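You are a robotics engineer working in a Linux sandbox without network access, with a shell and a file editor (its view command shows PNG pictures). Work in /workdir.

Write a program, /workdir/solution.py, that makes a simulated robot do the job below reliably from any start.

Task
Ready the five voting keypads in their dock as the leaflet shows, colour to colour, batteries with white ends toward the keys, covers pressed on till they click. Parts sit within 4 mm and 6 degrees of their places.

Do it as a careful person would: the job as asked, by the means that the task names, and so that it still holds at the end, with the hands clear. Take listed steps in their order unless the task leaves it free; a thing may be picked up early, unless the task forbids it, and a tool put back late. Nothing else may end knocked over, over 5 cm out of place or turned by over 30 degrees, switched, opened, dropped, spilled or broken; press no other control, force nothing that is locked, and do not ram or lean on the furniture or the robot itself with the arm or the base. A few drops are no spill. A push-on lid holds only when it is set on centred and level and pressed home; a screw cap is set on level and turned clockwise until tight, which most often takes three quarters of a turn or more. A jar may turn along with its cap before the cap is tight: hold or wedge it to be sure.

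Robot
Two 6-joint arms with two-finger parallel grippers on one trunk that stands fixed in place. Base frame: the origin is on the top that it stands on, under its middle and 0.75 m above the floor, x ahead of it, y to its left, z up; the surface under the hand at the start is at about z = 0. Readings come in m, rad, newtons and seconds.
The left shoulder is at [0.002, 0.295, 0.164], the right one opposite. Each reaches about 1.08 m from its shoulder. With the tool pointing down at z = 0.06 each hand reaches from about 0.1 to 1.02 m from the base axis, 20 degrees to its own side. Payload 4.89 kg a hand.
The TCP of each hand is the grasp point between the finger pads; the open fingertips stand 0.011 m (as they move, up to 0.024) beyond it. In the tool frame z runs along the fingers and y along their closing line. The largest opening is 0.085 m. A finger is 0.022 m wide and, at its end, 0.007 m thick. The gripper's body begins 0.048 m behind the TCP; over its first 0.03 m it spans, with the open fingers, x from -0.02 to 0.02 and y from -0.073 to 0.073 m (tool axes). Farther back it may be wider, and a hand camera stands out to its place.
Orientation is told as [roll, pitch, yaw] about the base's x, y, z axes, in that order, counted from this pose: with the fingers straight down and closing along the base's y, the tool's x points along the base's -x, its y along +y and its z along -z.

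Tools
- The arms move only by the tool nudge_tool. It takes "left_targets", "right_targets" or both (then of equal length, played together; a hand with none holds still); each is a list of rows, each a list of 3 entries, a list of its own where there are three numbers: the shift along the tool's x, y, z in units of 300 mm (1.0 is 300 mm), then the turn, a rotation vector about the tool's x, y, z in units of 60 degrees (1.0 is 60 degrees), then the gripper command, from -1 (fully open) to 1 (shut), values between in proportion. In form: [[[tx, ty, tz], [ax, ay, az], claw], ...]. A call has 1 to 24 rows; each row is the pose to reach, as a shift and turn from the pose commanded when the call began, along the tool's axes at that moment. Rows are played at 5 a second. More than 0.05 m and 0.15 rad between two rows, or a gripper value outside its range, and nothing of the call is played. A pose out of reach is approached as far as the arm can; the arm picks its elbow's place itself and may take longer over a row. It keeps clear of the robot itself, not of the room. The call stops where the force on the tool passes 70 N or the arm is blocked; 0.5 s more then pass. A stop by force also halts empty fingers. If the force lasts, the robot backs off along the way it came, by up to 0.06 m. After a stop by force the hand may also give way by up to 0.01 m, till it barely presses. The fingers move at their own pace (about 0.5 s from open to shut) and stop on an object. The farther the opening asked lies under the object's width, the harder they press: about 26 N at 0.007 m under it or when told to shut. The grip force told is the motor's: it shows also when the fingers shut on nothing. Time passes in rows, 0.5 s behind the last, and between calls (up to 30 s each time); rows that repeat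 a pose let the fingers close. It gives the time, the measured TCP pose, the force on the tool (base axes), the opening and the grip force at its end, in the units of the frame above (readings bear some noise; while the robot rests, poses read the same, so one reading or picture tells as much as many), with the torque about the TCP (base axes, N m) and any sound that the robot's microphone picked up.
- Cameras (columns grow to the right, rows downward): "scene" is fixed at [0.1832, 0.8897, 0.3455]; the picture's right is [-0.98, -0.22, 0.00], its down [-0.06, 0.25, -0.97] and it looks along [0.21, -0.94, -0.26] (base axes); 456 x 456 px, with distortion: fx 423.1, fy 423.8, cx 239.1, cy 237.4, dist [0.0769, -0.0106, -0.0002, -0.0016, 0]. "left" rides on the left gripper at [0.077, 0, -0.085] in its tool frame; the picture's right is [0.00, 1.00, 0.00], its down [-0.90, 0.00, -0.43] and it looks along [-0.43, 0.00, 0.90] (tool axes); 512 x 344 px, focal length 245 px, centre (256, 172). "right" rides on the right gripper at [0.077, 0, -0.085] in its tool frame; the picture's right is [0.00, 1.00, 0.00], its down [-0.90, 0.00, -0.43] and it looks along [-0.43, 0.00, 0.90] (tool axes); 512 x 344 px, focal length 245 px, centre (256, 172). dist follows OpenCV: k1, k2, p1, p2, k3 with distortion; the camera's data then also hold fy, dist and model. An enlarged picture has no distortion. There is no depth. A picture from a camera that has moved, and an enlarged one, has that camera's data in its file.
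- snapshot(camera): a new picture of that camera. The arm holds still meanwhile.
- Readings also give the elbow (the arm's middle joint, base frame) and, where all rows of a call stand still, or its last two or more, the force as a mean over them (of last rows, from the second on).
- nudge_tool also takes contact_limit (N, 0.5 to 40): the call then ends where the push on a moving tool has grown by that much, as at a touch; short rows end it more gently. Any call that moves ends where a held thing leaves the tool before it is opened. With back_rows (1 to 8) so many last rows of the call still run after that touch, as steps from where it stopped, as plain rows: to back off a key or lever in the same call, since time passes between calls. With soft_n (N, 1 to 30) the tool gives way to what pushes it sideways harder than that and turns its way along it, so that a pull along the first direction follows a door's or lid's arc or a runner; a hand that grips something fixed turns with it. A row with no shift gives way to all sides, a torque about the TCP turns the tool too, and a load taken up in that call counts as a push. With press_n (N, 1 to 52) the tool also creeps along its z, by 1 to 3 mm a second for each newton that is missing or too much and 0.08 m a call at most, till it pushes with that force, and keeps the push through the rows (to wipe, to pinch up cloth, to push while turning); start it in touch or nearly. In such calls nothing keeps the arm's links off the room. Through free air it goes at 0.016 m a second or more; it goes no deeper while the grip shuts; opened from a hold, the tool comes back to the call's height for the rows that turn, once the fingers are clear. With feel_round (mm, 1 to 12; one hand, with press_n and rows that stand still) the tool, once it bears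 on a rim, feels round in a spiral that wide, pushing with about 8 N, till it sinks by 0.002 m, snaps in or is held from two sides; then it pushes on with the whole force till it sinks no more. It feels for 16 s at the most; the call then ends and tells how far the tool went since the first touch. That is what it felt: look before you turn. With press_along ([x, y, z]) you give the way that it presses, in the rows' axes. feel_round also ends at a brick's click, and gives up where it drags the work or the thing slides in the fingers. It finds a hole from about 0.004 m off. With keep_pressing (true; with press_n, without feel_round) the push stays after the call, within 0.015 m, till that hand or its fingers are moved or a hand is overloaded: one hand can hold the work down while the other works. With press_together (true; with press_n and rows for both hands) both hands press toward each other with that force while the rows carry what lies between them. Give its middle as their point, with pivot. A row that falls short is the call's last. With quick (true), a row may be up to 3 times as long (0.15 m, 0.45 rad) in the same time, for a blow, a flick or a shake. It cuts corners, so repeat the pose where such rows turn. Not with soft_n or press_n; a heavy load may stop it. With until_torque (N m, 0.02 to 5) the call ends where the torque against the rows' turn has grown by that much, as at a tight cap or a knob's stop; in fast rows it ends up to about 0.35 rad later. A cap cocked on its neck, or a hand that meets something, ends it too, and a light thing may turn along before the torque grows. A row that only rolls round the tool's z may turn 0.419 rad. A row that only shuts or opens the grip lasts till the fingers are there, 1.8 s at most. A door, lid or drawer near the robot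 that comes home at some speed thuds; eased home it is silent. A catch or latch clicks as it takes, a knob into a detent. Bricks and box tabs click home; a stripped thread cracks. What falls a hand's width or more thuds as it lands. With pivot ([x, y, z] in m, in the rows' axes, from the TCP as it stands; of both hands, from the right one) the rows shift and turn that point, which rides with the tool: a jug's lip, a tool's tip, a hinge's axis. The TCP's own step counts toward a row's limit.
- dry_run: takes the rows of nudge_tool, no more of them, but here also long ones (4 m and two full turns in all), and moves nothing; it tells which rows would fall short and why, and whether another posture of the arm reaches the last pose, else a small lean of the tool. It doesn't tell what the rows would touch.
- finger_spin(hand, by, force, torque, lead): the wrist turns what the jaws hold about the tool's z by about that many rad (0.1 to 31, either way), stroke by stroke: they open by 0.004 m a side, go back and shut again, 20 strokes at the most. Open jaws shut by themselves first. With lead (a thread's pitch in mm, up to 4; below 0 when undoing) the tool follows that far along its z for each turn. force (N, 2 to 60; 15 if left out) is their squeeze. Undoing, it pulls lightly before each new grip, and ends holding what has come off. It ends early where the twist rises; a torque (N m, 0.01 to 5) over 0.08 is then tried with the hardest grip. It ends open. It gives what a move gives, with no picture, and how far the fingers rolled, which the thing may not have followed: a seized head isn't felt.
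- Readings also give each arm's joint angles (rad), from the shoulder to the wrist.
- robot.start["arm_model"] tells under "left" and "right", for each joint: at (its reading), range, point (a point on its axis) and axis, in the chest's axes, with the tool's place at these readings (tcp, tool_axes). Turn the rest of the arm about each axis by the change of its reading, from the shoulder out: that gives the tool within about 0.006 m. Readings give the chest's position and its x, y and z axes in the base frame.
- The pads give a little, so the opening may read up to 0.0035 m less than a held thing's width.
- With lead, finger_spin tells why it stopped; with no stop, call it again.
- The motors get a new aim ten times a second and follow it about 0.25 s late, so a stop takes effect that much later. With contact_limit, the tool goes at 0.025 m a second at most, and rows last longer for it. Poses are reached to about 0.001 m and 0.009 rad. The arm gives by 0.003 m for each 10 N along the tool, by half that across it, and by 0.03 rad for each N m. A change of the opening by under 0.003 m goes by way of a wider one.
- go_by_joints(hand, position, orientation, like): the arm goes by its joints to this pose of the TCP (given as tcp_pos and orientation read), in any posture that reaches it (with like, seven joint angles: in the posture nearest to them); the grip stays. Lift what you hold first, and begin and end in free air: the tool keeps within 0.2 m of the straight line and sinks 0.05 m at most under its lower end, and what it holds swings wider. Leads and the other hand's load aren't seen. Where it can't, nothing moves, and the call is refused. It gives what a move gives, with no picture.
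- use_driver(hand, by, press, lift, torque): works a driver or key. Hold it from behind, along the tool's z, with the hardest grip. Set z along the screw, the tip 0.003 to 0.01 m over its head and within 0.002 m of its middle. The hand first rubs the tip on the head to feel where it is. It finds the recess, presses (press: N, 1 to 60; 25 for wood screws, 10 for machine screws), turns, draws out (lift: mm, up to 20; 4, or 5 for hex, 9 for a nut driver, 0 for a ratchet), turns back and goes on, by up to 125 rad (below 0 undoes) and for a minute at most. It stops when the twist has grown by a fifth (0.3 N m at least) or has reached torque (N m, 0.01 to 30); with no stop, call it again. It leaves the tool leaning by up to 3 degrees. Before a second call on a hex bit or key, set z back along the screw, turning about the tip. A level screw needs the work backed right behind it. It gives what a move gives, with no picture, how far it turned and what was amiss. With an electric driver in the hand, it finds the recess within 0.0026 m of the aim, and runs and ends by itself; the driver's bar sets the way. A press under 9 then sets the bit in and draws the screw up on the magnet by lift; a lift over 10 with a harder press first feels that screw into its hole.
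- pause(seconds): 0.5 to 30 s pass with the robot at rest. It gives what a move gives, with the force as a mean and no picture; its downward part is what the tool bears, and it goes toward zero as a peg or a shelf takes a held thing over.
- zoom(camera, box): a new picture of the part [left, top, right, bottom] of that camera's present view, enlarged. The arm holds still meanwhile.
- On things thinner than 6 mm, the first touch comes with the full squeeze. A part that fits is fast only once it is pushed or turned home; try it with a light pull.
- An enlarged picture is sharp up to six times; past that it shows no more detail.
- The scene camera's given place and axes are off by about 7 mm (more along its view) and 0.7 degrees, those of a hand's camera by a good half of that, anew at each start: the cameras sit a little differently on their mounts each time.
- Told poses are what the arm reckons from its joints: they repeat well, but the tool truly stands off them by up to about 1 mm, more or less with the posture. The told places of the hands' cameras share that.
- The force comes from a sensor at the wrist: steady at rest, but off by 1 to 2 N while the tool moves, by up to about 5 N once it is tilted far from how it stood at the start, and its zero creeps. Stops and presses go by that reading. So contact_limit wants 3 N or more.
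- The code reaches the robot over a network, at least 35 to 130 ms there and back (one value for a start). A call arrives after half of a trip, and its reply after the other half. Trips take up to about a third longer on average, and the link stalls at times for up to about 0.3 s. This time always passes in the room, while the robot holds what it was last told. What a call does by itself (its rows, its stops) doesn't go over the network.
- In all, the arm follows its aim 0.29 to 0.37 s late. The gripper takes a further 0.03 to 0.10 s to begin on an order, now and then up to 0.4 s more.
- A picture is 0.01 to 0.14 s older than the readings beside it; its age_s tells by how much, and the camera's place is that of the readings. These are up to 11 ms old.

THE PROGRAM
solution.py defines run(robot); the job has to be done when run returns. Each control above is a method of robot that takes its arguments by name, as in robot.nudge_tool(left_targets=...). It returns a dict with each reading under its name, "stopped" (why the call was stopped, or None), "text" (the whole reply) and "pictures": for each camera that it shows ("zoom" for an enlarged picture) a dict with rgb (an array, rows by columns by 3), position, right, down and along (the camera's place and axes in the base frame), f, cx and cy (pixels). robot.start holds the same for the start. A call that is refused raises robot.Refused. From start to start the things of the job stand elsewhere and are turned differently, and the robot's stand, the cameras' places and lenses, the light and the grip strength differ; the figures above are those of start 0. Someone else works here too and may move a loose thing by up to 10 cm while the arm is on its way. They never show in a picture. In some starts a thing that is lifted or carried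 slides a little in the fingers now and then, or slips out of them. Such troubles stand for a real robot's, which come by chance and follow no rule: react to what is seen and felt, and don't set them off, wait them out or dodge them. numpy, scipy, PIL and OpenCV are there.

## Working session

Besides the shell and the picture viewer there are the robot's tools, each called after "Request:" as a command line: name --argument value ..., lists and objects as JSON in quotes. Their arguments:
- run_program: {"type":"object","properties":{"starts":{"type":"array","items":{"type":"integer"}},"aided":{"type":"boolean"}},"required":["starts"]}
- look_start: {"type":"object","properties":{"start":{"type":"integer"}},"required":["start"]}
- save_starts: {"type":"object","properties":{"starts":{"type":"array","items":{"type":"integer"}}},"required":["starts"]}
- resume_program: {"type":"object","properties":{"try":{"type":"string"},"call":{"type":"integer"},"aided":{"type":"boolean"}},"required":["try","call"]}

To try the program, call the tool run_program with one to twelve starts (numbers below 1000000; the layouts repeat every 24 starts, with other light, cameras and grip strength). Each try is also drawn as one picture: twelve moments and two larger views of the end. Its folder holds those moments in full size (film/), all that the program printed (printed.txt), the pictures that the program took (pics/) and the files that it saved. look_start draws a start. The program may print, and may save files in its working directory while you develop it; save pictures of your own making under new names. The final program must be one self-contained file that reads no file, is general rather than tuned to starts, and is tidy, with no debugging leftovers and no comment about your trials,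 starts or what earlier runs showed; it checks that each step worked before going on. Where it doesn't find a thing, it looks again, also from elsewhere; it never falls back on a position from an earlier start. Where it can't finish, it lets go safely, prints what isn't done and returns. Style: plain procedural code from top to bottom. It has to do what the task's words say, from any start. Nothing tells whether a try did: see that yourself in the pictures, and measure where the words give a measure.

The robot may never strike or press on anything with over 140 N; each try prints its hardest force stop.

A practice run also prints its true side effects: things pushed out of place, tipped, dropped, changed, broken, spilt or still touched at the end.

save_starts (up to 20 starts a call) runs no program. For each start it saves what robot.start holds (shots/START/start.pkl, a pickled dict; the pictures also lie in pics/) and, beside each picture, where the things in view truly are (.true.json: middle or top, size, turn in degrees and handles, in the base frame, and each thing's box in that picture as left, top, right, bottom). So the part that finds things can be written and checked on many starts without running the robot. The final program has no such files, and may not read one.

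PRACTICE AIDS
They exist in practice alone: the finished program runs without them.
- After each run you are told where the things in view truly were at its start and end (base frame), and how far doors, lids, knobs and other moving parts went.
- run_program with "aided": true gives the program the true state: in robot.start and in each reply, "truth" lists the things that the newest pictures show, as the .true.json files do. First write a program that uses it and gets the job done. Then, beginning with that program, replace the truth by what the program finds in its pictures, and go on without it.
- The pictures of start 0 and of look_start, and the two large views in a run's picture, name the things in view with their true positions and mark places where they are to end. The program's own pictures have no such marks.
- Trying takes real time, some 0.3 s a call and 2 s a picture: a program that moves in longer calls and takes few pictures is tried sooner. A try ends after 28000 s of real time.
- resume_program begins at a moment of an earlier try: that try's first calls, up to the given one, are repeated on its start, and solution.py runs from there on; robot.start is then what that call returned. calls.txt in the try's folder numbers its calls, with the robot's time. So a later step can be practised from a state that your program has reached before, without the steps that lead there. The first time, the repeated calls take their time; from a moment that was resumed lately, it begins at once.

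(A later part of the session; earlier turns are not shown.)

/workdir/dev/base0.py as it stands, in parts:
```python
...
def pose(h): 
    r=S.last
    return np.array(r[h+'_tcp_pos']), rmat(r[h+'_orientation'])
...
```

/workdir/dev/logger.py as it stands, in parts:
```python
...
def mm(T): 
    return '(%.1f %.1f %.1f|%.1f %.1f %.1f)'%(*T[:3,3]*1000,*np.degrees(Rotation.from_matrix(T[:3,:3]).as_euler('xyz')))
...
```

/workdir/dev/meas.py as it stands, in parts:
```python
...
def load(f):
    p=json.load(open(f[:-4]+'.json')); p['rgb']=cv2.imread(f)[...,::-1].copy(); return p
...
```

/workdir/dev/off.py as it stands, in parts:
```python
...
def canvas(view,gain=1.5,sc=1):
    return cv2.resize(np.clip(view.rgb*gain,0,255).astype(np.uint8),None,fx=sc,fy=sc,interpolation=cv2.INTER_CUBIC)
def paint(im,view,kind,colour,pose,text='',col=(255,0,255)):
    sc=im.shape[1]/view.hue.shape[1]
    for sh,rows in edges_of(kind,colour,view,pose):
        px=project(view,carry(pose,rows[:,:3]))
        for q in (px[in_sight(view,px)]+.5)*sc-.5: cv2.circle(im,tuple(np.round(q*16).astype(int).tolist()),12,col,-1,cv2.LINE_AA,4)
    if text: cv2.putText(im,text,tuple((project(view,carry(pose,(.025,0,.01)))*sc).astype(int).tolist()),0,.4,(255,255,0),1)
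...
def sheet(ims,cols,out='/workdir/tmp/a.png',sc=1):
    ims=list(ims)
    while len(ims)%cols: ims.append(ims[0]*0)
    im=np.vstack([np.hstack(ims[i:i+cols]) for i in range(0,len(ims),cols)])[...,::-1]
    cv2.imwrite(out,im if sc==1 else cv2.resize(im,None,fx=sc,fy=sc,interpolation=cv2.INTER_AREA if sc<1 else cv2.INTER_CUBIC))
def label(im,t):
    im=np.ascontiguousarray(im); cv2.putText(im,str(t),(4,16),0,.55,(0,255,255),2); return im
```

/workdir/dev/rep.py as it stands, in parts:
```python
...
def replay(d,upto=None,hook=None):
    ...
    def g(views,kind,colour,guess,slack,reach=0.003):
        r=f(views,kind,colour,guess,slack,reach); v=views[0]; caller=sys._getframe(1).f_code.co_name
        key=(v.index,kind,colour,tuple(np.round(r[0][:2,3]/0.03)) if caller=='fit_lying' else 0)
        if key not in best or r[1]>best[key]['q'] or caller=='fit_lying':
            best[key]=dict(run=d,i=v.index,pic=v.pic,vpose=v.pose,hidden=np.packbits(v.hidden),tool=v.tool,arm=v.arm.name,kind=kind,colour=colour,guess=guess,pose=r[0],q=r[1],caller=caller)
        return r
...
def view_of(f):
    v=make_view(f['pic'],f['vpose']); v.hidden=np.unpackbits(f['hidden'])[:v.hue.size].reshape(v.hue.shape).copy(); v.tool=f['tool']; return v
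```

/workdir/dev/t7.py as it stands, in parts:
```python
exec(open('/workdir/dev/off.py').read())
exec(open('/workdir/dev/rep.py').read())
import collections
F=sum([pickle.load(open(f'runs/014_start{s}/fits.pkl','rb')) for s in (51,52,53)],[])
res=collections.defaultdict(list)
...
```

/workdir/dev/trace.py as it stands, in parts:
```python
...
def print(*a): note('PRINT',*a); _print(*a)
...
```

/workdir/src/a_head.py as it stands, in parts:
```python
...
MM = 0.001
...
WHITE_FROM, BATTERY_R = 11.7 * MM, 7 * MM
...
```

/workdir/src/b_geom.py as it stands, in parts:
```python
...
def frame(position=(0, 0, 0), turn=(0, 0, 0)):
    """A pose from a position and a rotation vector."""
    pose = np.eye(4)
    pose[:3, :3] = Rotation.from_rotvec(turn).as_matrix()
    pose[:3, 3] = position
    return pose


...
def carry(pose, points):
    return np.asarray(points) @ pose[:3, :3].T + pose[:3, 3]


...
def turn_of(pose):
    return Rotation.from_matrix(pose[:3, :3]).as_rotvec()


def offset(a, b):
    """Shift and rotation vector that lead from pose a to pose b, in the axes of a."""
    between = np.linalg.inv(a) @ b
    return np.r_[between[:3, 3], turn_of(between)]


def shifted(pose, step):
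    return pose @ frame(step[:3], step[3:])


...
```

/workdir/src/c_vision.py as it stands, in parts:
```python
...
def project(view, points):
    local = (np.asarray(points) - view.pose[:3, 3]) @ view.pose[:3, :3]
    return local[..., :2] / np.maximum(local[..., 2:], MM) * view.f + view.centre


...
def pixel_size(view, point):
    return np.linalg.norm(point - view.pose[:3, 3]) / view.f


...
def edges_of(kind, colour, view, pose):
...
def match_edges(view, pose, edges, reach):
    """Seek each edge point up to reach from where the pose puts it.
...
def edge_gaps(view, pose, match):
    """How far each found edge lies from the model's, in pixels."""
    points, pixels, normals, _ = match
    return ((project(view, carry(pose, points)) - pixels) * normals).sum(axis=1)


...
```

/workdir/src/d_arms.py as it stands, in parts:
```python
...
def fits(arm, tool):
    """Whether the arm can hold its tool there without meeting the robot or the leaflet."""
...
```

```bash
cd /workdir && tail -n +5 runs/015_start51/notes.txt | head -8 | cut -c1-200; for s in 53 56; do echo == $s; grep -v "felt\|^  \|CAL\|LEAF\|picked" runs/015_start$s/notes.txt | sed 's/grip (.*//; s/  */ /g' | cut -c1-190; done
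```

```text
[49] PICK red keypad -> red 0 left cost 0.0 room 7.0 direct (523.8 97.9 -0.2|-0.1 0.1 -126.0) grip (12.0 0.0 32.0|180.0 0.0 180.0)
[53]    felt [-0.1   0.05 -0.27  3.01 -0.2   1.8 ] [ 0.3 -0.1  0.4] tipz 14.7  
[55]   picked True [-0.14  1.8   0.35  4.83 -2.7  -3.55] q 0.96 w 50.2
[56]    stop/sound: stopped in row 12 (left hand): the held thing left the tool; the commanded pose is now the measured one None
[56] Traceback (most recent call last):
  File "solution.py", line 1463, in run
    try: main(Proxy(robot))
         ~~~~^^^^^^^^^^^^^^
== 53
[49] STOCK [5, 10, 5] dock (340.3 69.8 -1.1|-0.0 0.2 -0.1)
[49] PICK red keypad -> red 0 left cost 0.0 room 7.0 direct (454.4 368.5 8.2|0.7 0.0 -83.6) 
[57] inhand [-0.27 -0.11 -0.23 -2.07 -8.99 -0.26] q 0.93
[58] dock [-0.43 -0.13 0.26 0.26 -1.37 -1.15] q 0.98
[64] PROBE [1 0] 0.6 [ 0.18 -0.3 13.02 -1.58 0.29 -0.73] -> [ 0.23 0.68 6.54 -1.59 2.29 1.27] free [-1.1 -0.8 0.4]
[68] PROBE [1 0] 1.0 [ 0.68 -0.11 13.12 -1.59 0.29 0.27] -> [ 0.79 -1.02 10.32 -1.59 0.29 1.27] HIT [-1.8 0.7 0.7]
[74] PROBE [-1 0] 0.6 [-0.32 -0.31 12.82 -1.59 0.29 0.27] -> [-0.4 -0.31 6.51 -1.59 0.29 0.27] free [-0.1 0.2 0.3]
[80] PROBE [-1 0] 1.0 [-1.41 -0.52 12.01 -1.59 0.29 0.27] -> [-0.8 -0.33 7.01 -1.59 0.29 1.27] free [ 1.9 0.1 -0.2]
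[86] PROBE [-1 0] 1.4 [-0.82 -0.02 12.51 -1.59 0.29 0.27] -> [-0.97 -0.23 8.6 -1.59 -0.71 1.27] HIT [ 1.3 0.5 -0.7]
[92] PROBE [0 1] 0.6 [ 0.28 0.29 12.62 -1.59 0.29 0.27] -> [-0.2 0.29 6.92 -1.59 0.29 0.27] free [-0.2 -0.3 -0.3]
[98] PROBE [0 1] 1.0 [-0.52 1.28 12.62 -1.59 0.29 0.27] -> [-0.41 0.91 9.32 -3.59 0.28 1.29] HIT [-0.9 0. -0.3]
[104] PROBE [ 0 -1] 0.6 [-0.21 -1.11 12.31 -1.59 0.29 0.27] -> [-0.11 -0.93 10.12 -1.59 0.29 1.27] HIT [ 0.4 1.2 -0.5]
[107] inhand [-0. -0. -0.02 -0.11 0.19 -0.35] q 0.93
[108] dock [-0.07 0.16 -0.17 -0.21 -0.04 -0.26] q 1.00
[114] TOUCH (0, 0) [ 0.01 -0.07 1.51 -1.48 1.52 0.18]
[115] inhand [-0.26 0.05 0.19 0.76 -1.11 -1.23] q 0.94
[115] NOW [-0.26 -0.02 1.7 -0.72 0.4 -1.05]
[118] AFTER dock [0.29 0.07 0.21 0.09 0.06 2.04] keypad in bay [-0.09 -0.11 0.84 -1.77 3.16 -4.03] 0.9590163934426229 0.96
[118] PICK green keypad -> green 0 left cost 0.0 room 7.0 direct (634.3 357.0 5.3|-0.4 3.7 -24.7) 
[126] inhand [ 0.02 -0.22 0.09 -11.62 -7.23 -2.18] q 0.97
[127] dock [-0.01 0.02 -0.13 1.74 0.73 -0.33] q 0.99
[133] PROBE [1 0] 0.6 [ 0.97 0.27 12.15 -3.79 5.3 1.87] -> [ 0.84 0.59 9.76 -3.78 6.3 -0.12] HIT [-0.8 0.3 -0.3]
[139] PROBE [-1 0] 0.6 [-1.33 0.46 12.74 -3.79 5.3 1.87] -> [-1.42 0.36 9.14 -3.79 5.3 1.87] HIT [ 1.7 -0.6 0.9]
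[143] PROBE [0 1] 0.6 [-0.43 0.56 12.65 -3.79 5.3 1.87] -> [-0.61 0.48 6.55 -3.78 5.3 -0.13] free [0.5 0.6 0.1]
[149] PROBE [0 1] 1.0 [ 0.27 0.86 12.45 -3.79 5.3 1.87] -> [ 0.3 1.25 10.2 -5.76 1.3 -2.11] HIT [ 0.1 -0.9 0. ]
[155] PROBE [ 0 -1] 0.6 [ 0.09 -0.39 12.3 -3.76 1.31 -2.13] -> [ 0.51 -0.71 9.1 -3.77 1.3 -0.13] HIT [-0.2 0.2 -0.7]
[158] inhand [-0.03 -0.11 -0.01 -2.95 0.94 0.97] q 0.97
[159] dock [ 0.21 -0.1 -0.03 -0.39 -0.06 0.56] q 0.98
[165] TOUCH (0, 0) [-0.21 0.15 1.42 -4.32 2.32 -1.73]
[166] inhand [-0.21 0.04 0.18 0.36 -0.72 0.05] q 0.96
[166] NOW [-0.42 0.19 1.6 -3.97 1.6 -1.69]
[169] AFTER dock [ 0.08 0.01 0.28 -0. 0.08 -0.12] keypad in bay [-0.24 0. 0.38 -3.47 1.53 -1. ] 1.0 1.0
[169] PICK blue keypad -> blue 0 left cost 0.0 room 7.0 direct (337.3 356.8 8.0|-0.0 -0.2 -87.7) 
[177] inhand [ 0.08 -0.11 -0.35 -3. -1.26 -2.66] q 0.96
[178] dock [-0.05 -0.14 -0.15 0.06 0.38 0.19] q 0.97
[183] TOUCH (1.8, 0) [ 2.09 0.13 10.97 -0.82 -0.12 -0.21]
[184] WIGGLED [ 1.16 -0.09 2.39 -3.83 1.87 0.8 ] [-0.3 -0.1 -0.6] None
[185] inhand [-0.24 0.01 0.17 -0.31 1.22 0.39] q 0.95
[185] NOW [ 0.92 -0.08 2.56 -4.14 3.09 1.18]
[188] AFTER dock [ 0.62 0.27 0.31 -0.08 0.09 1.48] keypad in bay [ 0.05 -0.31 0.13 -1.08 1.62 -0.85] 0.9508196721311475 1.0
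[188] PICK orange keypad -> orange 0 left cost 0.0 room 7.0 direct (172.0 193.3 0.2|-0.1 -0.0 -77.9) 
[197] inhand [-0.53 -0.14 0.15 -3.24 3.79 -0.97] q 0.96
[198] dock [-0.3 0.32 -0.33 0.24 -0.15 1.77] q 1.00
[202] TOUCH (0, -1.7) [-0.09 -0.93 8.93 -2.22 3.99 -2.76]
[203] WIGGLED [-0.54 -1.11 0.55 -1.22 -3.01 -2.76] [-2. 3.8 3.7] None
[204] inhand [-0.16 0.06 0.18 1.99 1.04 0.03] q 0.95
[204] NOW [-0.7 -1.04 0.73 0.77 -1.97 -2.73]
[207] AFTER dock [ 0.54 -0.13 0.19 -0.08 0.05 -1.51] keypad in bay [-0.8 -0.66 0.5 1.41 0.85 -1.06] 0.9841269841269841 0.96
[207] PICK yellow keypad -> yellow 0 right cost 1.5 room 7.0 direct (254.8 407.8 9.8|0.2 -0.1 -102.7) 
[222] inhand [-0.29 -0.11 -0.38 3.03 -5.47 1.52] q 0.98
[223] dock [-0.47 -0.27 0.3 -0.58 0.3 3.18] q 1.00
[229] TOUCH (-1.6, 1.6) [-1.1 1.66 10.28 4.7 -2.63 -0.36]
[230] WIGGLED [-1.24 0.72 6.55 -2.3 2.38 1.67] [ 0.6 -4. 1.3] None
[231] WIGGLED [-1.82 1.32 1.11 2.68 -0.62 5.64] [-0.9 -1.1 2.8] None
[232] inhand [ 0.01 -0.04 0.03 -1.19 -1.34 -1.23] q 0.96
[232] NOW [-1.81 1.29 1.13 1.5 -1.96 4.41]
[235] AFTER dock [-1.05 0.78 0.87 0.29 0.33 4.49] keypad in bay [-0.79 0.55 0.3 -1.49 0.49 1.15] 1.0 1.0
== 56
[49] STOCK [5, 10, 5] dock (343.2 23.7 -0.4|0.0 0.3 0.2)
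[49] PICK red keypad -> red 0 left cost 0.0 room 7.0 direct (480.6 314.9 8.3|0.4 -0.1 -90.1) 
[57] inhand [ 0.05 0.06 0.06 -0.65 -4.97 0.73] q 0.96
[58] dock [-0.32 -0.07 -0.17 1.13 -0.8 -1.21] q 0.99
[64] PROBE [1 0] 0.6 [ 0.26 -0.46 12.55 1.45 -3.86 2.62] -> [ 0.22 -0.39 6.77 0.45 -1.86 1.62] free [-0.3 0. 0. ]
[70] PROBE [1 0] 1.0 [ 1.1 0.72 11.98 0.45 -1.86 1.62] -> [ 1.01 0.61 9.88 0.45 -1.86 1.62] HIT [-0.5 -0.2 0.4]
[76] PROBE [-1 0] 0.6 [-0. 0.52 13.17 0.45 -1.86 1.62] -> [-0.28 -0.09 6.77 0.45 -1.86 1.62] free [-0.1 -0.2 0. ]
[80] PROBE [-1 0] 1.0 [-1. -0.08 11.97 0.45 -1.86 1.62] -> [-0.98 -0.39 6.97 0.45 -1.86 1.62] free [ 0.7 -0.3 0. ]
[86] PROBE [-1 0] 1.4 [-1.51 -0.47 12.67 0.45 -1.86 1.62] -> [-1.02 -0.27 8.65 0.45 -3.86 0.63] HIT [ 1.2 0. -0.8]
[92] PROBE [0 1] 0.6 [ 0.6 0.02 12.68 0.45 -1.86 1.62] -> [ 0.31 0.11 9.07 0.45 -1.86 1.62] HIT [-1.1 -0.2 0.5]
[97] PROBE [ 0 -1] 0.6 [-0.11 -0.68 12.97 0.45 -1.86 1.62] -> [-0.49 -0.68 9.77 0.45 -1.86 1.62] HIT [ 0. -0.3 -0.4]
[100] inhand [ 0.03 0.07 -0. 3.58 -2.78 -0.48] q 0.93
[101] dock [ 0.05 -0.05 0.01 -0.11 -1.32 0.48] q 1.00
[107] TOUCH (0, 0) [ 0.07 0.75 0.35 5.15 -5.32 0.67]
[108] inhand [-0.11 -0.22 0.04 -8.46 4.43 0.11] q 0.92
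[108] NOW [-0.04 0.53 0.39 -3.32 -0.89 0.76]
[111] AFTER dock [ 0.18 0.01 -0.01 -0.03 -0. 0.75] keypad in bay [ 0.02 0.46 0.5 -2.73 1.52 0.06] 0.936 1.0
[111] PICK green keypad -> green 0 left cost 0.0 room 7.0 direct (590.2 318.7 8.0|-4.4 4.6 -42.3) 
[119] inhand [ 0.13 -0.01 -0.64 -8.05 -7.63 -3.03] q 0.96
[120] dock [-0.13 -0.11 0.19 -0.6 -0.99 -0.31] q 0.99
[126] PROBE [1 0] 0.6 [ 0.12 0.29 11.72 4.76 -0.17 2.89] -> [ 0.73 0.3 9.72 4.76 -0.18 1.89] HIT [-1.3 -0.2 0.5]
[132] PROBE [-1 0] 0.6 [-0.08 0.09 12.42 4.76 -0.17 2.89] -> [-0.17 -0.01 6.62 4.76 -0.17 2.89] free [-0.4 -0.5 0. ]
[136] PROBE [-1 0] 1.0 [-1.18 -0.1 12.82 4.76 -0.17 2.89] -> [-0.6 0.1 6.69 4.77 -2.18 1.9 ] free [ 1.3 -0.2 0.3]
[142] PROBE [-1 0] 1.4 [-1.48 -0.1 12.82 4.76 -0.17 2.89] -> [-0.51 -0.41 8.93 4.76 0.83 2.89] HIT [ 1.1 -0.3 0.9]
[146] PROBE [0 1] 0.6 [ 0.02 0.99 13.12 4.76 -0.17 2.89] -> [ 0.33 0.59 7.32 4.76 -0.17 2.89] free [-0.4 -0.1 -0.1]
[152] PROBE [0 1] 1.0 [ 0.22 0.89 12.82 4.76 -0.17 2.89] -> [ 0.3 0.59 6.39 4.77 -2.17 2.9 ] free [-0.1 -0.9 -0.3]
[158] PROBE [0 1] 1.4 [ 0.13 1.19 12.92 4.76 -0.17 2.89] -> [ 0.33 0.53 9.22 2.76 -0.18 1.91] HIT [-0.2 -0.9 -0.8]
[164] PROBE [ 0 -1] 0.6 [ 0.42 -0.41 12.42 4.76 -0.17 2.89] -> [-0.47 -0.01 6.82 4.76 -0.17 2.89] free [-0.3 0. -0.3]
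[168] PROBE [ 0 -1] 1.0 [-0.08 -0.81 12.62 4.76 -0.17 2.89] -> [ 0.02 -0.64 9.72 6.76 -0.16 2.88] HIT [0.1 0.8 0.2]
[171] inhand [-0.06 -0.05 -0.03 -1.25 1.43 -0.53] q 0.97
[172] dock [0.17 0.13 0.05 0.64 0.41 0.1 ] q 0.99
[175] TOUCH (0, 0) [ 0.27 -0.1 0.72 2.88 -1.15 2.26]
[176] inhand [-0.17 -0.12 0.19 -4.01 1.05 -1.46] q 0.95
[176] NOW [ 0.1 -0.22 0.91 -1.13 -0.1 0.8 ]
[179] AFTER dock [-0.14 -0.17 0.23 0. 0.06 0.44] keypad in bay [-0.06 -0.21 0.35 -1.36 2.58 -0.01] 0.9603174603174603 1.0
[179] PICK orange keypad -> orange 0 left cost 0.0 room 7.0 direct (408.5 315.1 7.9|0.3 0.2 -90.2) 
[187] inhand [ 0. 0.03 -0.5 -1.51 -7.57 -3.62] q 0.96
[188] dock [ 0.28 0.4 -0.04 -0.14 -0.04 0.33] q 1.00
[191] TOUCH (1.8, 0) [ 2.19 -0.31 11.05 1.81 1.42 -3.54]
[192] WIGGLED [1.67 0.22 4.46 1.8 2.44 1.46] [-2.6 -1.1 0.6] None
[193] WIGGLED [ 1.84 0.12 0.8 -1.18 -2.58 1.49] [-0.8 -0.6 2.9] None
[194] inhand [-0.18 -0.09 0.2 -3.26 2.04 0.29] q 0.95
[194] NOW [ 1.66 0.02 1. -4.44 -0.54 1.77]
[197] AFTER dock [ 0.99 -0.35 0.33 -0.15 0.09 6.36] keypad in bay [-0.28 0.26 0.77 -1.69 1.49 -2.26] 0.9833333333333333 1.0
[197] PICK yellow keypad -> yellow 0 left cost 0.3 room 7.0 direct (296.7 374.8 8.9|-0.6 -0.1 -156.1) 
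[198] DRY left hand would fall short: row 14 (row 14: the arm would meet the robot's body; short by 0.006 m and 0.0 rad; no clear posture reaches the last pose from here; it does with the to
[198] PICK yellow keypad -> yellow 0 left cost 1.1 room 7.0 direct (296.7 374.8 8.9|-0.6 -0.1 -156.1) 
[199] DRY left hand would fall short: row 13, 14 (row 13: the arm would meet the robot's body; short by 0.009 m and 0.0 rad; no clear posture reaches the last pose from here; it does with th
[199] PICK yellow keypad -> yellow 0 right cost 1.2 room 7.0 direct (296.7 374.8 8.9|-0.6 -0.1 -156.1) 
[215] inhand [ 0.89 0.15 -0.29 0.49 -7.25 -2.31] q 0.98
[216] dock [ 0.68 0.22 -0.52 1.16 0.39 -0.38] q 0.96
[222] TOUCH (0, -1.7) [-0.41 -1.59 10.5 -2.21 -0.74 -3.18]
[223] WIGGLED [-1.12 -0.82 0.77 1.79 -2.72 0.8 ] [-1. 3.6 2.3] None
[224] inhand [ 0.04 0.09 0.01 2.85 -1.33 -0.1 ] q 0.97
[224] NOW [-1.08 -0.73 0.79 4.64 -4.05 0.71]
[227] AFTER dock [ 0.05 -0.15 0.41 0.08 0.12 0.18] keypad in bay [-0.82 -0.09 0.44 -0.23 1.42 1.09] 0.9206349206349206 1.0
[227] PICK blue keypad -> blue 0 right cost 0.0 room 7.0 direct (159.5 205.6 -0.3|-0.0 -0.2 108.2) 
[236] PRINT the blue keypad was not gripped
[237] Traceback (most recent call last):
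<run_path>.Setback: the blue keypad was not gripped

During handling of the above exception, another exception occurred:

Traceback (most recent call last):
<run_path>.Setback: the right arm was held up

[237] PRINT line 1463, in run
<run_path>.Setback: the right arm was held up
```

```bash
cd /workdir
python3 - <<'E'
import pickle,numpy as np
st,L=pickle.load(open('/workdir/runs/015_start56/log.pkl','rb'))
for i in (235,236):
    n,k,r=L[i]
    print(i,n,len(k.get('right_targets',[])),r['right_tcp_pos'],r['right_orientation'],r['stopped'])
    print([l for l in r['text'].split('\n') if not l.startswith(('left_','right_','chest'))])
print(r['right_joint angles'],r['right_elbow'],r['left_joint angles'],r['left_elbow'])
print(st['arm_model']['right'])
for d in ('014_start51','014_start53','015_start51'):
    st,L=pickle.load(open(f'/workdir/runs/{d}/log.pkl','rb'))
    for i,(n,k,r) in enumerate(L):
        if 'left the tool' in str(r.get('stopped')):
            a='left' if 'left_targets' in k else 'right'
            print(d,i,len(k[a+'_targets']),L[i-2][2]['clock'],L[i-1][2]['clock'],r['clock'],L[i-1][2][a+'_tcp_pos'],r[a+'_tcp_pos'],r[a+'_orientation'],r[a+'_grip_width'],r.get('heard'),r['stopped'][:20])
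E
```

```text
235 nudge_tool 2 [0.1544, 0.2163, 0.1027] [-0.004, -0.002, 1.888] None
['clock: 360.1', "right joints allow a turn about the tool's z of: [3.665, -2.269]"]
236 nudge_tool 8 [0.175, 0.2539, 0.3005] [0.014, 0.125, 1.288] None
['clock: 361.9', 'right hand out of reach, approached as far as the arm can: row 5 (row 5: the arm would meet the other arm; short by 0.021 m and 0.07 rad)', "right joints allow a turn about the tool's z of: [3.142, -2.967]"]
[1.204, 0.517, 0.0, 1.004, 1.395, 1.567, -0.084] [0.1291, -0.222, 0.5339] [-2.583, -0.213, 0.0, 1.623, 1.408, 1.569, -0.005] [0.1401, 0.3781, 0.579]
{'at': [-0.43197, -0.04974, 0.0, 1.63136, 1.58301, 1.57062, -0.4311], 'range': [[-2.96706, 2.96706], [-1.65806, 1.95477], [0.0, 0.0], [0.03491, 2.86234], [-1.15192, 4.76475], [-2.96706, 2.96706], [-3.05433, 3.05433]], 'point': [[0.06, -0.42, 0.0], [0.1178, -0.2947, 0.0], [0.1178, -0.2947, 0.0], [0.0438, -0.4048, 0.4245], [0.3997, -0.5689, 0.4203], [0.4529, -0.4535, 0.4203], [0.5439, -0.4954, 0.3204]], 'axis': [[0.0, 0.0, 1.0], [0.4186, 0.9082, 0.0], [0.0, 0.0, 0.0], [0.4186, 0.9082, 0.0], [-0.4186, -0.9082, 0.0], [-0.9082, 0.4186, -0.0014], [0.0013, -0.0004, -1.0]], 'slides': [False, False, False, False, False, False, False], 'tcp': [0.544, -0.4955, 0.1784], 'tool_axes': [[-1.0, 0.0008, -0.0013], [0.0008, 1.0, -0.0004], [0.0013, -0.0004, -1.0]]}
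014_start51 447 22 754.5 755.6 759.5 [0.3267, -0.1582, 0.1045] [0.3666, -0.0624, 0.1008] [-0.004, -0.003, 1.127] 0.0 None stopped in row 17 (r
014_start53 500 7 763.6 764.8 765.8 [0.1859, -0.0692, 0.1021] [0.1928, -0.0705, 0.1026] [0.002, -0.017, -0.007] 0.0 None stopped in row 2 (le
015_start51 55 20 108.3 109.4 112.2 [0.5181, 0.0873, 0.1026] [0.4306, 0.1668, 0.0937] [0.0, -0.003, -0.89] 0.0 None stopped in row 12 (l
```

View /workdir/runs/015_start56/film.png

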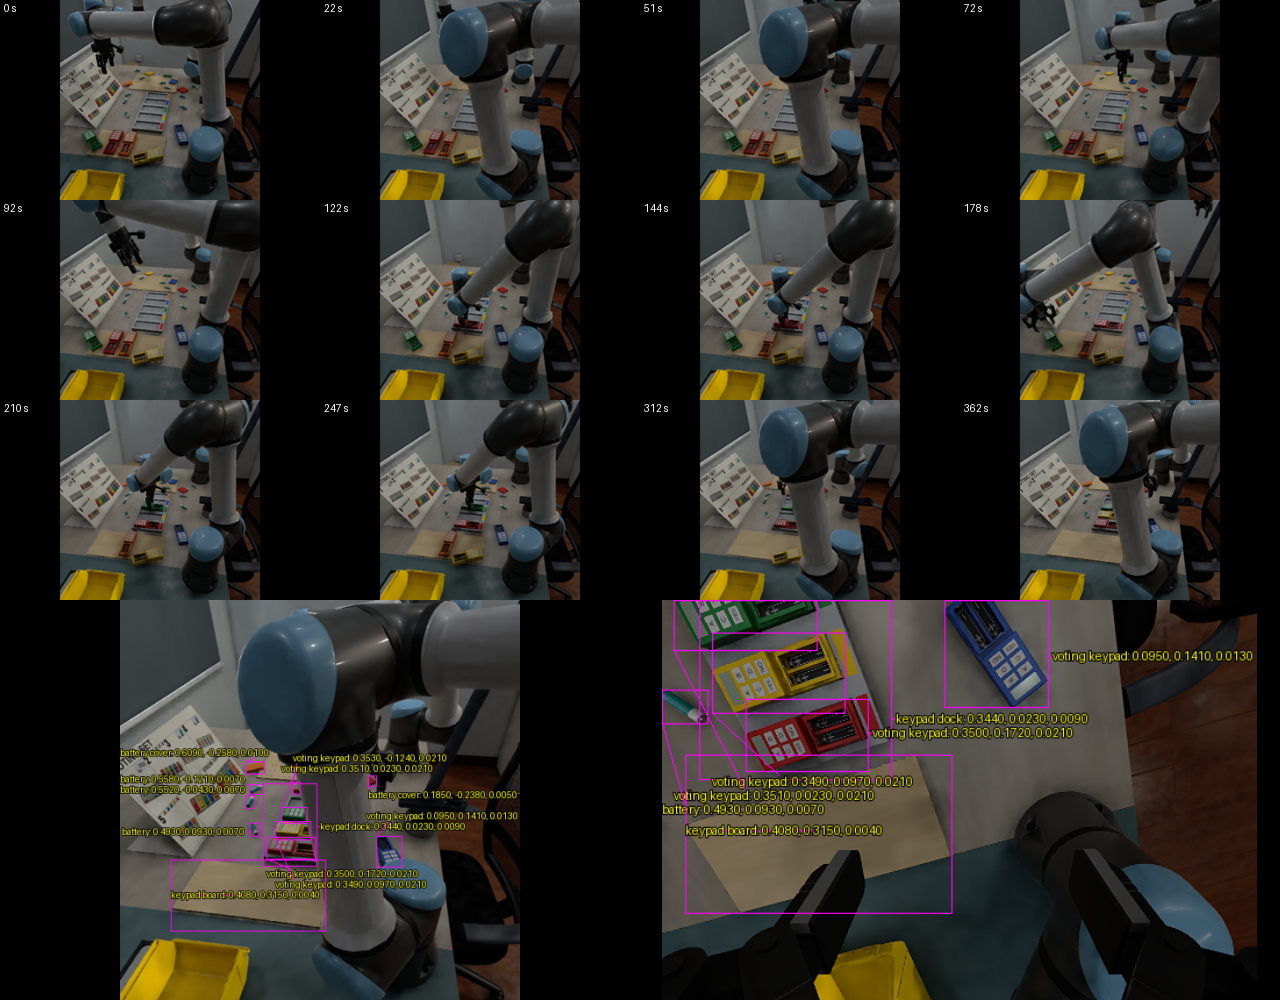

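```bash
cd /workdir && grep -n -m1 "no room" runs/014_start52/notes.txt; n=$(grep -n -m1 "no room" runs/014_start52/notes.txt | cut -d: -f1); sed -n "$((n-26)),$((n+1))p" runs/014_start52/notes.txt | cut -c1-170; rm runs/014_start52/log.pkl; du -sh runs; df -h /workdir | tail -1
```

```text
556:[1107] PRINT Setback: there is no room to put the battery down.
[1054]   inhand [-1.1   0.04  2.   -0.   19.99 -4.8 ] q 0.88
[1055]   keypad [-0.52 -0.16  0.25 -1.5  -0.33  3.39] q 0.78
[1061]    felt [  0.47   0.66 -10.45  -1.16   4.16   0.39] [-0.1  1.6  3.7] tipz 39.0 touch 
[1061]   lowered False
[1062] PRINT Setback: the battery does not go in.
[1062] ASIDE
[1066]    felt [ 0.7   0.53 -5.63 -2.36  4.81  2.44] [-0.6  0.5  1. ] tipz 1.2 touch 
[1068]   aside at [0.22 0.08 0.  ]
[1070] STOCK [5, 9, 5] dock (338.2 67.9 -0.5|-0.0 -0.0 3.2)
[1070] PICK battery -> yellow 1 right cost 0.0 room 6.7 direct (224.0 81.5 -0.0|0.0 -0.4 92.9) grip (0.0 0.0 26.8|180.0 0.0 180.0)
[1075]    felt [ 0.42 -0.07 -0.21 -4.98  2.6   4.38] [-0.2  0.7  0.2] tipz 3.6  
[1077]   picked True [-1.1  -0.06  0.11  0.    1.95  0.97] q 1.00 w 14.1
[1079]   inhand [  0.01  -0.05   0.33  -0.   -35.26   2.42] q 0.96
[1080]   keypad [-0.53 -0.76 -0.29 -0.02 -0.44 -3.87] q 0.75
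[1086]    felt [ -0.29   1.91 -10.77 -16.86  -5.44  -2.19] [-1.3  0.   4.3] tipz 38.5 touch 
[1086]   lowered False
[1089]   inhand [  0.65  -0.05   3.75  -0.   -28.3    1.39] q 0.38
[1090]   keypad [ 0.15  0.52  0.23 -0.72 -1.34 -0.65] q 0.71
[1096]    felt [  0.27   1.41 -10.31  -8.55   2.59  -2.32] [-0.9  1.   3.3] tipz 38.5 touch 
[1096]   lowered False
[1099]   inhand [ -1.49  -0.05   2.46   0.   -58.89  -3.12] q 0.81
[1100]   keypad [ 0.31 -0.72 -0.03 -0.5   0.64  0.39] q 0.74
[1106]    felt [  0.96   1.53 -10.1   -8.77  -2.95  -6.08] [-1.   1.9  2.9] tipz 38.9 touch 
[1106]   lowered False
[1107] PRINT Setback: the battery does not go in.
[1107] ASIDE
[1107] PRINT Setback: there is no room to put the battery down.
[1107] ASIDE
1.1G	runs
/dev/vda        252G  2.5G   79G   4% /
```

```bash
cd /workdir && cat > dev/t8.py <<'E'
exec(open('/workdir/dev/off.py').read())
exec(open('/workdir/dev/rep.py').read())
F=sum([pickle.load(open(f'runs/014_start{s}/fits.pkl','rb')) for s in (51,52,53)],[])
last=None; ims=[]
for f in F:
    if f['kind']!='battery' or np.linalg.norm(f['pose'][:3,3]-f['vpose'][:3,3])>.25: continue
    if f['caller']=='fit_lying': last=f; continue
    pred=f['tool']@np.linalg.inv(f['gp'])@last['pose']
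    y=(np.linalg.inv(f['tool'])@pred); y[1,3]=0; d=turn_of(np.linalg.inv(y)@np.linalg.inv(f['tool'])@f['pose']); pred=f['tool']@y@frame(turn=(0,0,d[2]))
    out=[]
    for g,pose in((last,last['pose']),(f,pred)):
        v=view_of(g); rows=edges_of('battery','teal',v,pose)[0][1]
        r=[]
        for part in (rows[:14],rows[14:28],rows[28:38],rows[38:]):
            m=match_edges(v,pose,[('teal',part)],1.5*MM); r.append(np.median(edge_gaps(v,pose,m))*pixel_size(v,pose[:3,3])/MM if len(m[0]) else 9)
        out.append(np.array(r))
    eye=carry(np.linalg.inv(pred),f['vpose'][:3,3])
    print(f['run'][-2:],'eye x %3.0f'%(eye[0]*1000),'fit-pred',(offset(pred,f['pose'])*1000)[[0,2,4]],'hover',out[0],'hand',out[1])
    if len(ims)<12 and f['run'][-1]=='1':
        im=canvas(v,110/v.rgb.mean(),1.3); paint(im,v,'battery','teal',pred); c=(project(v,carry(pred,(0,0,.007)))*1.3).astype(int); im=np.pad(im,((200,200),(200,200),(0,0))); ims.append(im[c[1]:c[1]+400,c[0]+110:c[0]+290])
sheet(ims[:10],10)
E
timeout 200 python3 dev/t8.py; grep "press 14" runs/014_start53/notes.txt | sed 's/.*tipz//' | tr '\n' ' '
```

```text
51 eye x -82 fit-pred [-1.161  1.921 -4.869] hover [0.046 0.044 0.341 0.051] hand [0.145 0.454 0.489 0.276]
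51 eye x -82 fit-pred [-0.824  1.613 -2.231] hover [0.034 0.039 0.309 0.054] hand [0.123 0.24  0.531 0.055]
51 eye x -81 fit-pred [  0.269   0.847 -52.747] hover [0.009 0.024 0.429 0.05 ] hand [-0.228  0.067  0.697 -0.012]
51 eye x  83 fit-pred [-1.109 -0.926 12.019] hover [0.04  0.041 0.001 0.003] hand [-0.343 -0.003 -0.198  0.194]
51 eye x  81 fit-pred [-0.374 -0.619  3.456] hover [0.01  0.008 0.001 0.006] hand [-0.278 -0.088  0.116 -0.16 ]
51 eye x -81 fit-pred [  0.749   0.569 -71.102] hover [0.013 0.018 0.417 0.036] hand [-0.218  0.017  0.793  0.399]
51 eye x -82 fit-pred [-0.47   1.799 -7.792] hover [-0.019 -0.011  0.459  0.04 ] hand [-0.122  0.081  0.909  0.296]
51 eye x  81 fit-pred [ 0.606 -0.675 -0.973] hover [-0.025 -0.014  0.004  0.01 ] hand [-0.377 -0.13   0.966 -0.919]
51 eye x -75 fit-pred [  0.795   1.738 -88.048] hover [-0.074 -0.107  0.089  0.171] hand [-0.025 -0.138  1.539 -0.305]
51 eye x -62 fit-pred [ -0.004   0.903 -81.69 ] hover [-0.183 -0.109  0.169  0.087] hand [ 0.098 -0.318  0.144  0.458]
52 eye x -76 fit-pred [-0.563  0.691 -9.925] hover [0.046 0.031 0.233 0.111] hand [-0.434 -0.042  0.044  0.358]
52 eye x -76 fit-pred [ -0.349   0.651 -25.012] hover [0.009 0.013 0.235 0.085] hand [-0.383 -0.042  0.132  0.346]
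52 eye x -77 fit-pred [-1.145  1.258 11.474] hover [-0.012 -0.022  0.108  0.109] hand [0.122 0.228 0.074 0.439]
53 eye x -72 fit-pred [ -0.239   0.981 -14.62 ] hover [-0.043 -0.043  0.143  0.235] hand [-0.192 -0.215  0.463 -0.01 ]
53 eye x -71 fit-pred [-0.32   1.152 -7.185] hover [0.033 0.036 0.284 0.07 ] hand [-0.128  0.053  0.506 -0.071]
53 eye x -72 fit-pred [  0.48    0.347 -31.813] hover [-0.085 -0.106  0.101  0.095] hand [ 0.038 -0.069  0.547 -0.238]
53 eye x -72 fit-pred [ -0.093   0.615 -23.387] hover [-0.007 -0.01   0.12   0.146] hand [ 0.165 -0.186  0.282  0.122]
53 eye x -72 fit-pred [  0.195   0.563 -23.944] hover [-0.105 -0.115  0.174  0.109] hand [ 0.263 -0.268  0.487 -0.152]
53 eye x -72 fit-pred [  0.347   0.431 -20.471] hover [-0.015 -0.011  0.133  0.079] hand [-0.345 -0.241  0.5   -0.28 ]
53 eye x -72 fit-pred [-3.849  1.796 11.648] hover [0.044 0.04  9.    0.073] hand [ 0.031 -0.088  9.    -1.21 ]
53 eye x  71 fit-pred [-0.434 -0.679 10.493] hover [-0.025 -0.029  0.016  0.008] hand [-0.628  0.176  0.158 -0.084]
53 eye x -72 fit-pred [  0.301   0.383 -16.219] hover [-0.025 -0.013  0.186  0.141] hand [ 0.193 -0.17   0.446 -0.256]
53 eye x -72 fit-pred [ -0.108   0.74  -11.255] hover [-0.046 -0.052  0.158  0.12 ] hand [ 0.278 -0.23   0.393 -0.077]
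 26.2 snap   26.3 snap   26.1 snap   26.3 snap   26.3 snap   26.5 snap   26.3 snap   26.2 snap   26.2 snap   25.9 snap  
```

View /workdir/tmp/a.png

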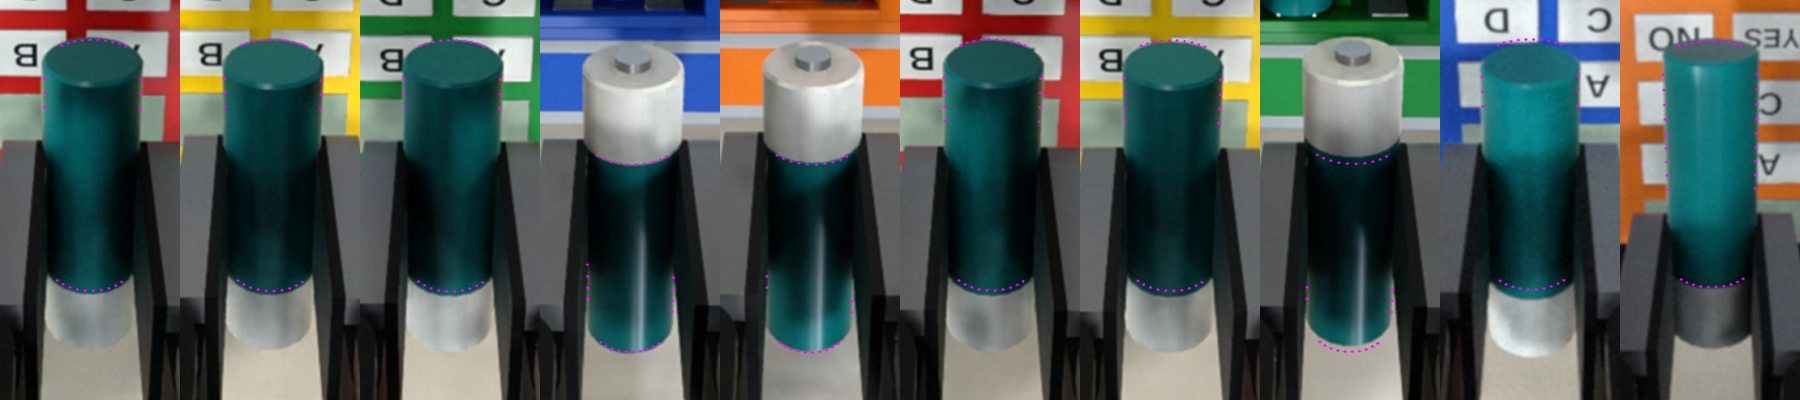

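```bash
cd /workdir && cat > dev/t9.py <<'E'
exec(open('/workdir/dev/off.py').read())
exec(open('/workdir/dev/rep.py').read())
import collections
F=sum([pickle.load(open(f'runs/014_start{s}/fits.pkl','rb')) for s in (51,52,53)],[])
def model(g,eye):
    wx,wr,ex,er,R=g*MM
    axis = np.array([0, 0, BATTERY_R]); sight = (eye - axis)[1:]
    facing, half = np.arctan2(sight[1], sight[0]), np.arccos(BATTERY_R / np.linalg.norm(sight))
    rows = []
    for angle in (facing - half, facing + half):
        out = np.array([0, np.cos(angle), np.sin(angle)])
        rows += [[*(axis + out * R + (x, 0, 0)), 1, 0, 0, *-out] for x in np.linspace(-22, 9.5, 14) * MM]
    foot = facing + (np.pi if eye[0] < -25 * MM else 0); E=[('teal',np.array(rows))]
    for shade,x, radius, middle in (('white',wx, wr, facing), ('teal',ex, er, foot)):
        rows=[]
        for angle in middle + np.linspace(-0.8, 0.8, 10):
            out = np.array([0, np.cos(angle), np.sin(angle)])
            rows.append([*(axis + out * radius + (x, 0, 0)), 0, -out[2], out[1], 1, 0, 0])
        E.append((shade,np.array(rows)))
    return E
pairs=[]
for f in F:
    if f['kind']!='battery' or np.linalg.norm(f['pose'][:3,3]-f['vpose'][:3,3])>.25: continue
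    if f['caller']=='fit_lying': last=f; continue
    pairs.append((last,f))
g=np.array([11.9,7,-24.8,6.6,7.])
data=[]
for last,f in pairs:
    pred=f['tool']@np.linalg.inv(f['gp'])@last['pose']
    y=(np.linalg.inv(f['tool'])@pred); y[1,3]=0; d=turn_of(np.linalg.inv(y)@np.linalg.inv(f['tool'])@f['pose']); pred=f['tool']@y@frame(turn=(0,0,d[2]))
    if abs(offset(pred,f['pose'])[0])>3*MM: 
        sheet([label(np.clip(x['pic']['rgb']*1.5,0,255).astype(np.uint8),x['i']) for x in(last,f)],2); continue
    item=[]
    for x,pose in((last,last['pose']),(f,pred)):
        v=view_of(x); eye=carry(np.linalg.inv(pose),v.pose[:3,3]); E=model(g,eye); P=np.vstack([r[:,:3] for s,r in E])
        pp,px,nm,_=match_edges(v,pose,E,1.5*MM); idx=np.array([np.argmin(abs(P-p).sum(1)) for p in pp])
        dP=np.array([(np.vstack([r[:,:3] for s,r in model(g+np.eye(5)[k],eye)])-P)[idx] for k in range(5)])
        item.append((v,pose,pp,px,nm,dP))
    data.append(item)
n=len(data)
def res(x):
    out=[x[:5]/np.array([1,1,.1,.5,.3])]
    for j,item in enumerate(data):
        s=x[5+9*j:][:9]
        st=[np.array([s[0],s[1],s[2],0,0,s[3]*10])*MM, np.array([s[0]+s[4],s[5],s[2]+s[6],0,s[7]*10,s[8]*10])*MM]
        out.append(s/np.array([3,3,.5,5,.35,.5,.4,1.5,2]))
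        for (v,pose,pp,px,nm,dP),t in zip(item,st):
            r=((project(v,carry(shifted(pose,t),pp+np.tensordot(x[:5],dP,1)))-px)*nm).sum(1)/.5
            out.append(np.sign(r)*np.sqrt(np.log1p(r**2))*.6)
    return np.concatenate(out)
x=least_squares(res,np.zeros(5+9*n),method='lm',max_nfev=1500).x
print(g+x[:5]); S=x[5:].reshape(n,9); print(S.mean(0),S.std(0))
E
OMP_NUM_THREADS=1 timeout 400 python3 dev/t9.py
```

```text
[ 12.056   7.297 -24.804   6.514   6.981]
[-0.145 -0.     0.032 -0.011  0.072  0.031  0.059 -0.047  0.131] [0.065 0.008 0.257 0.055 0.201 0.111 0.259 0.547 0.226]
```

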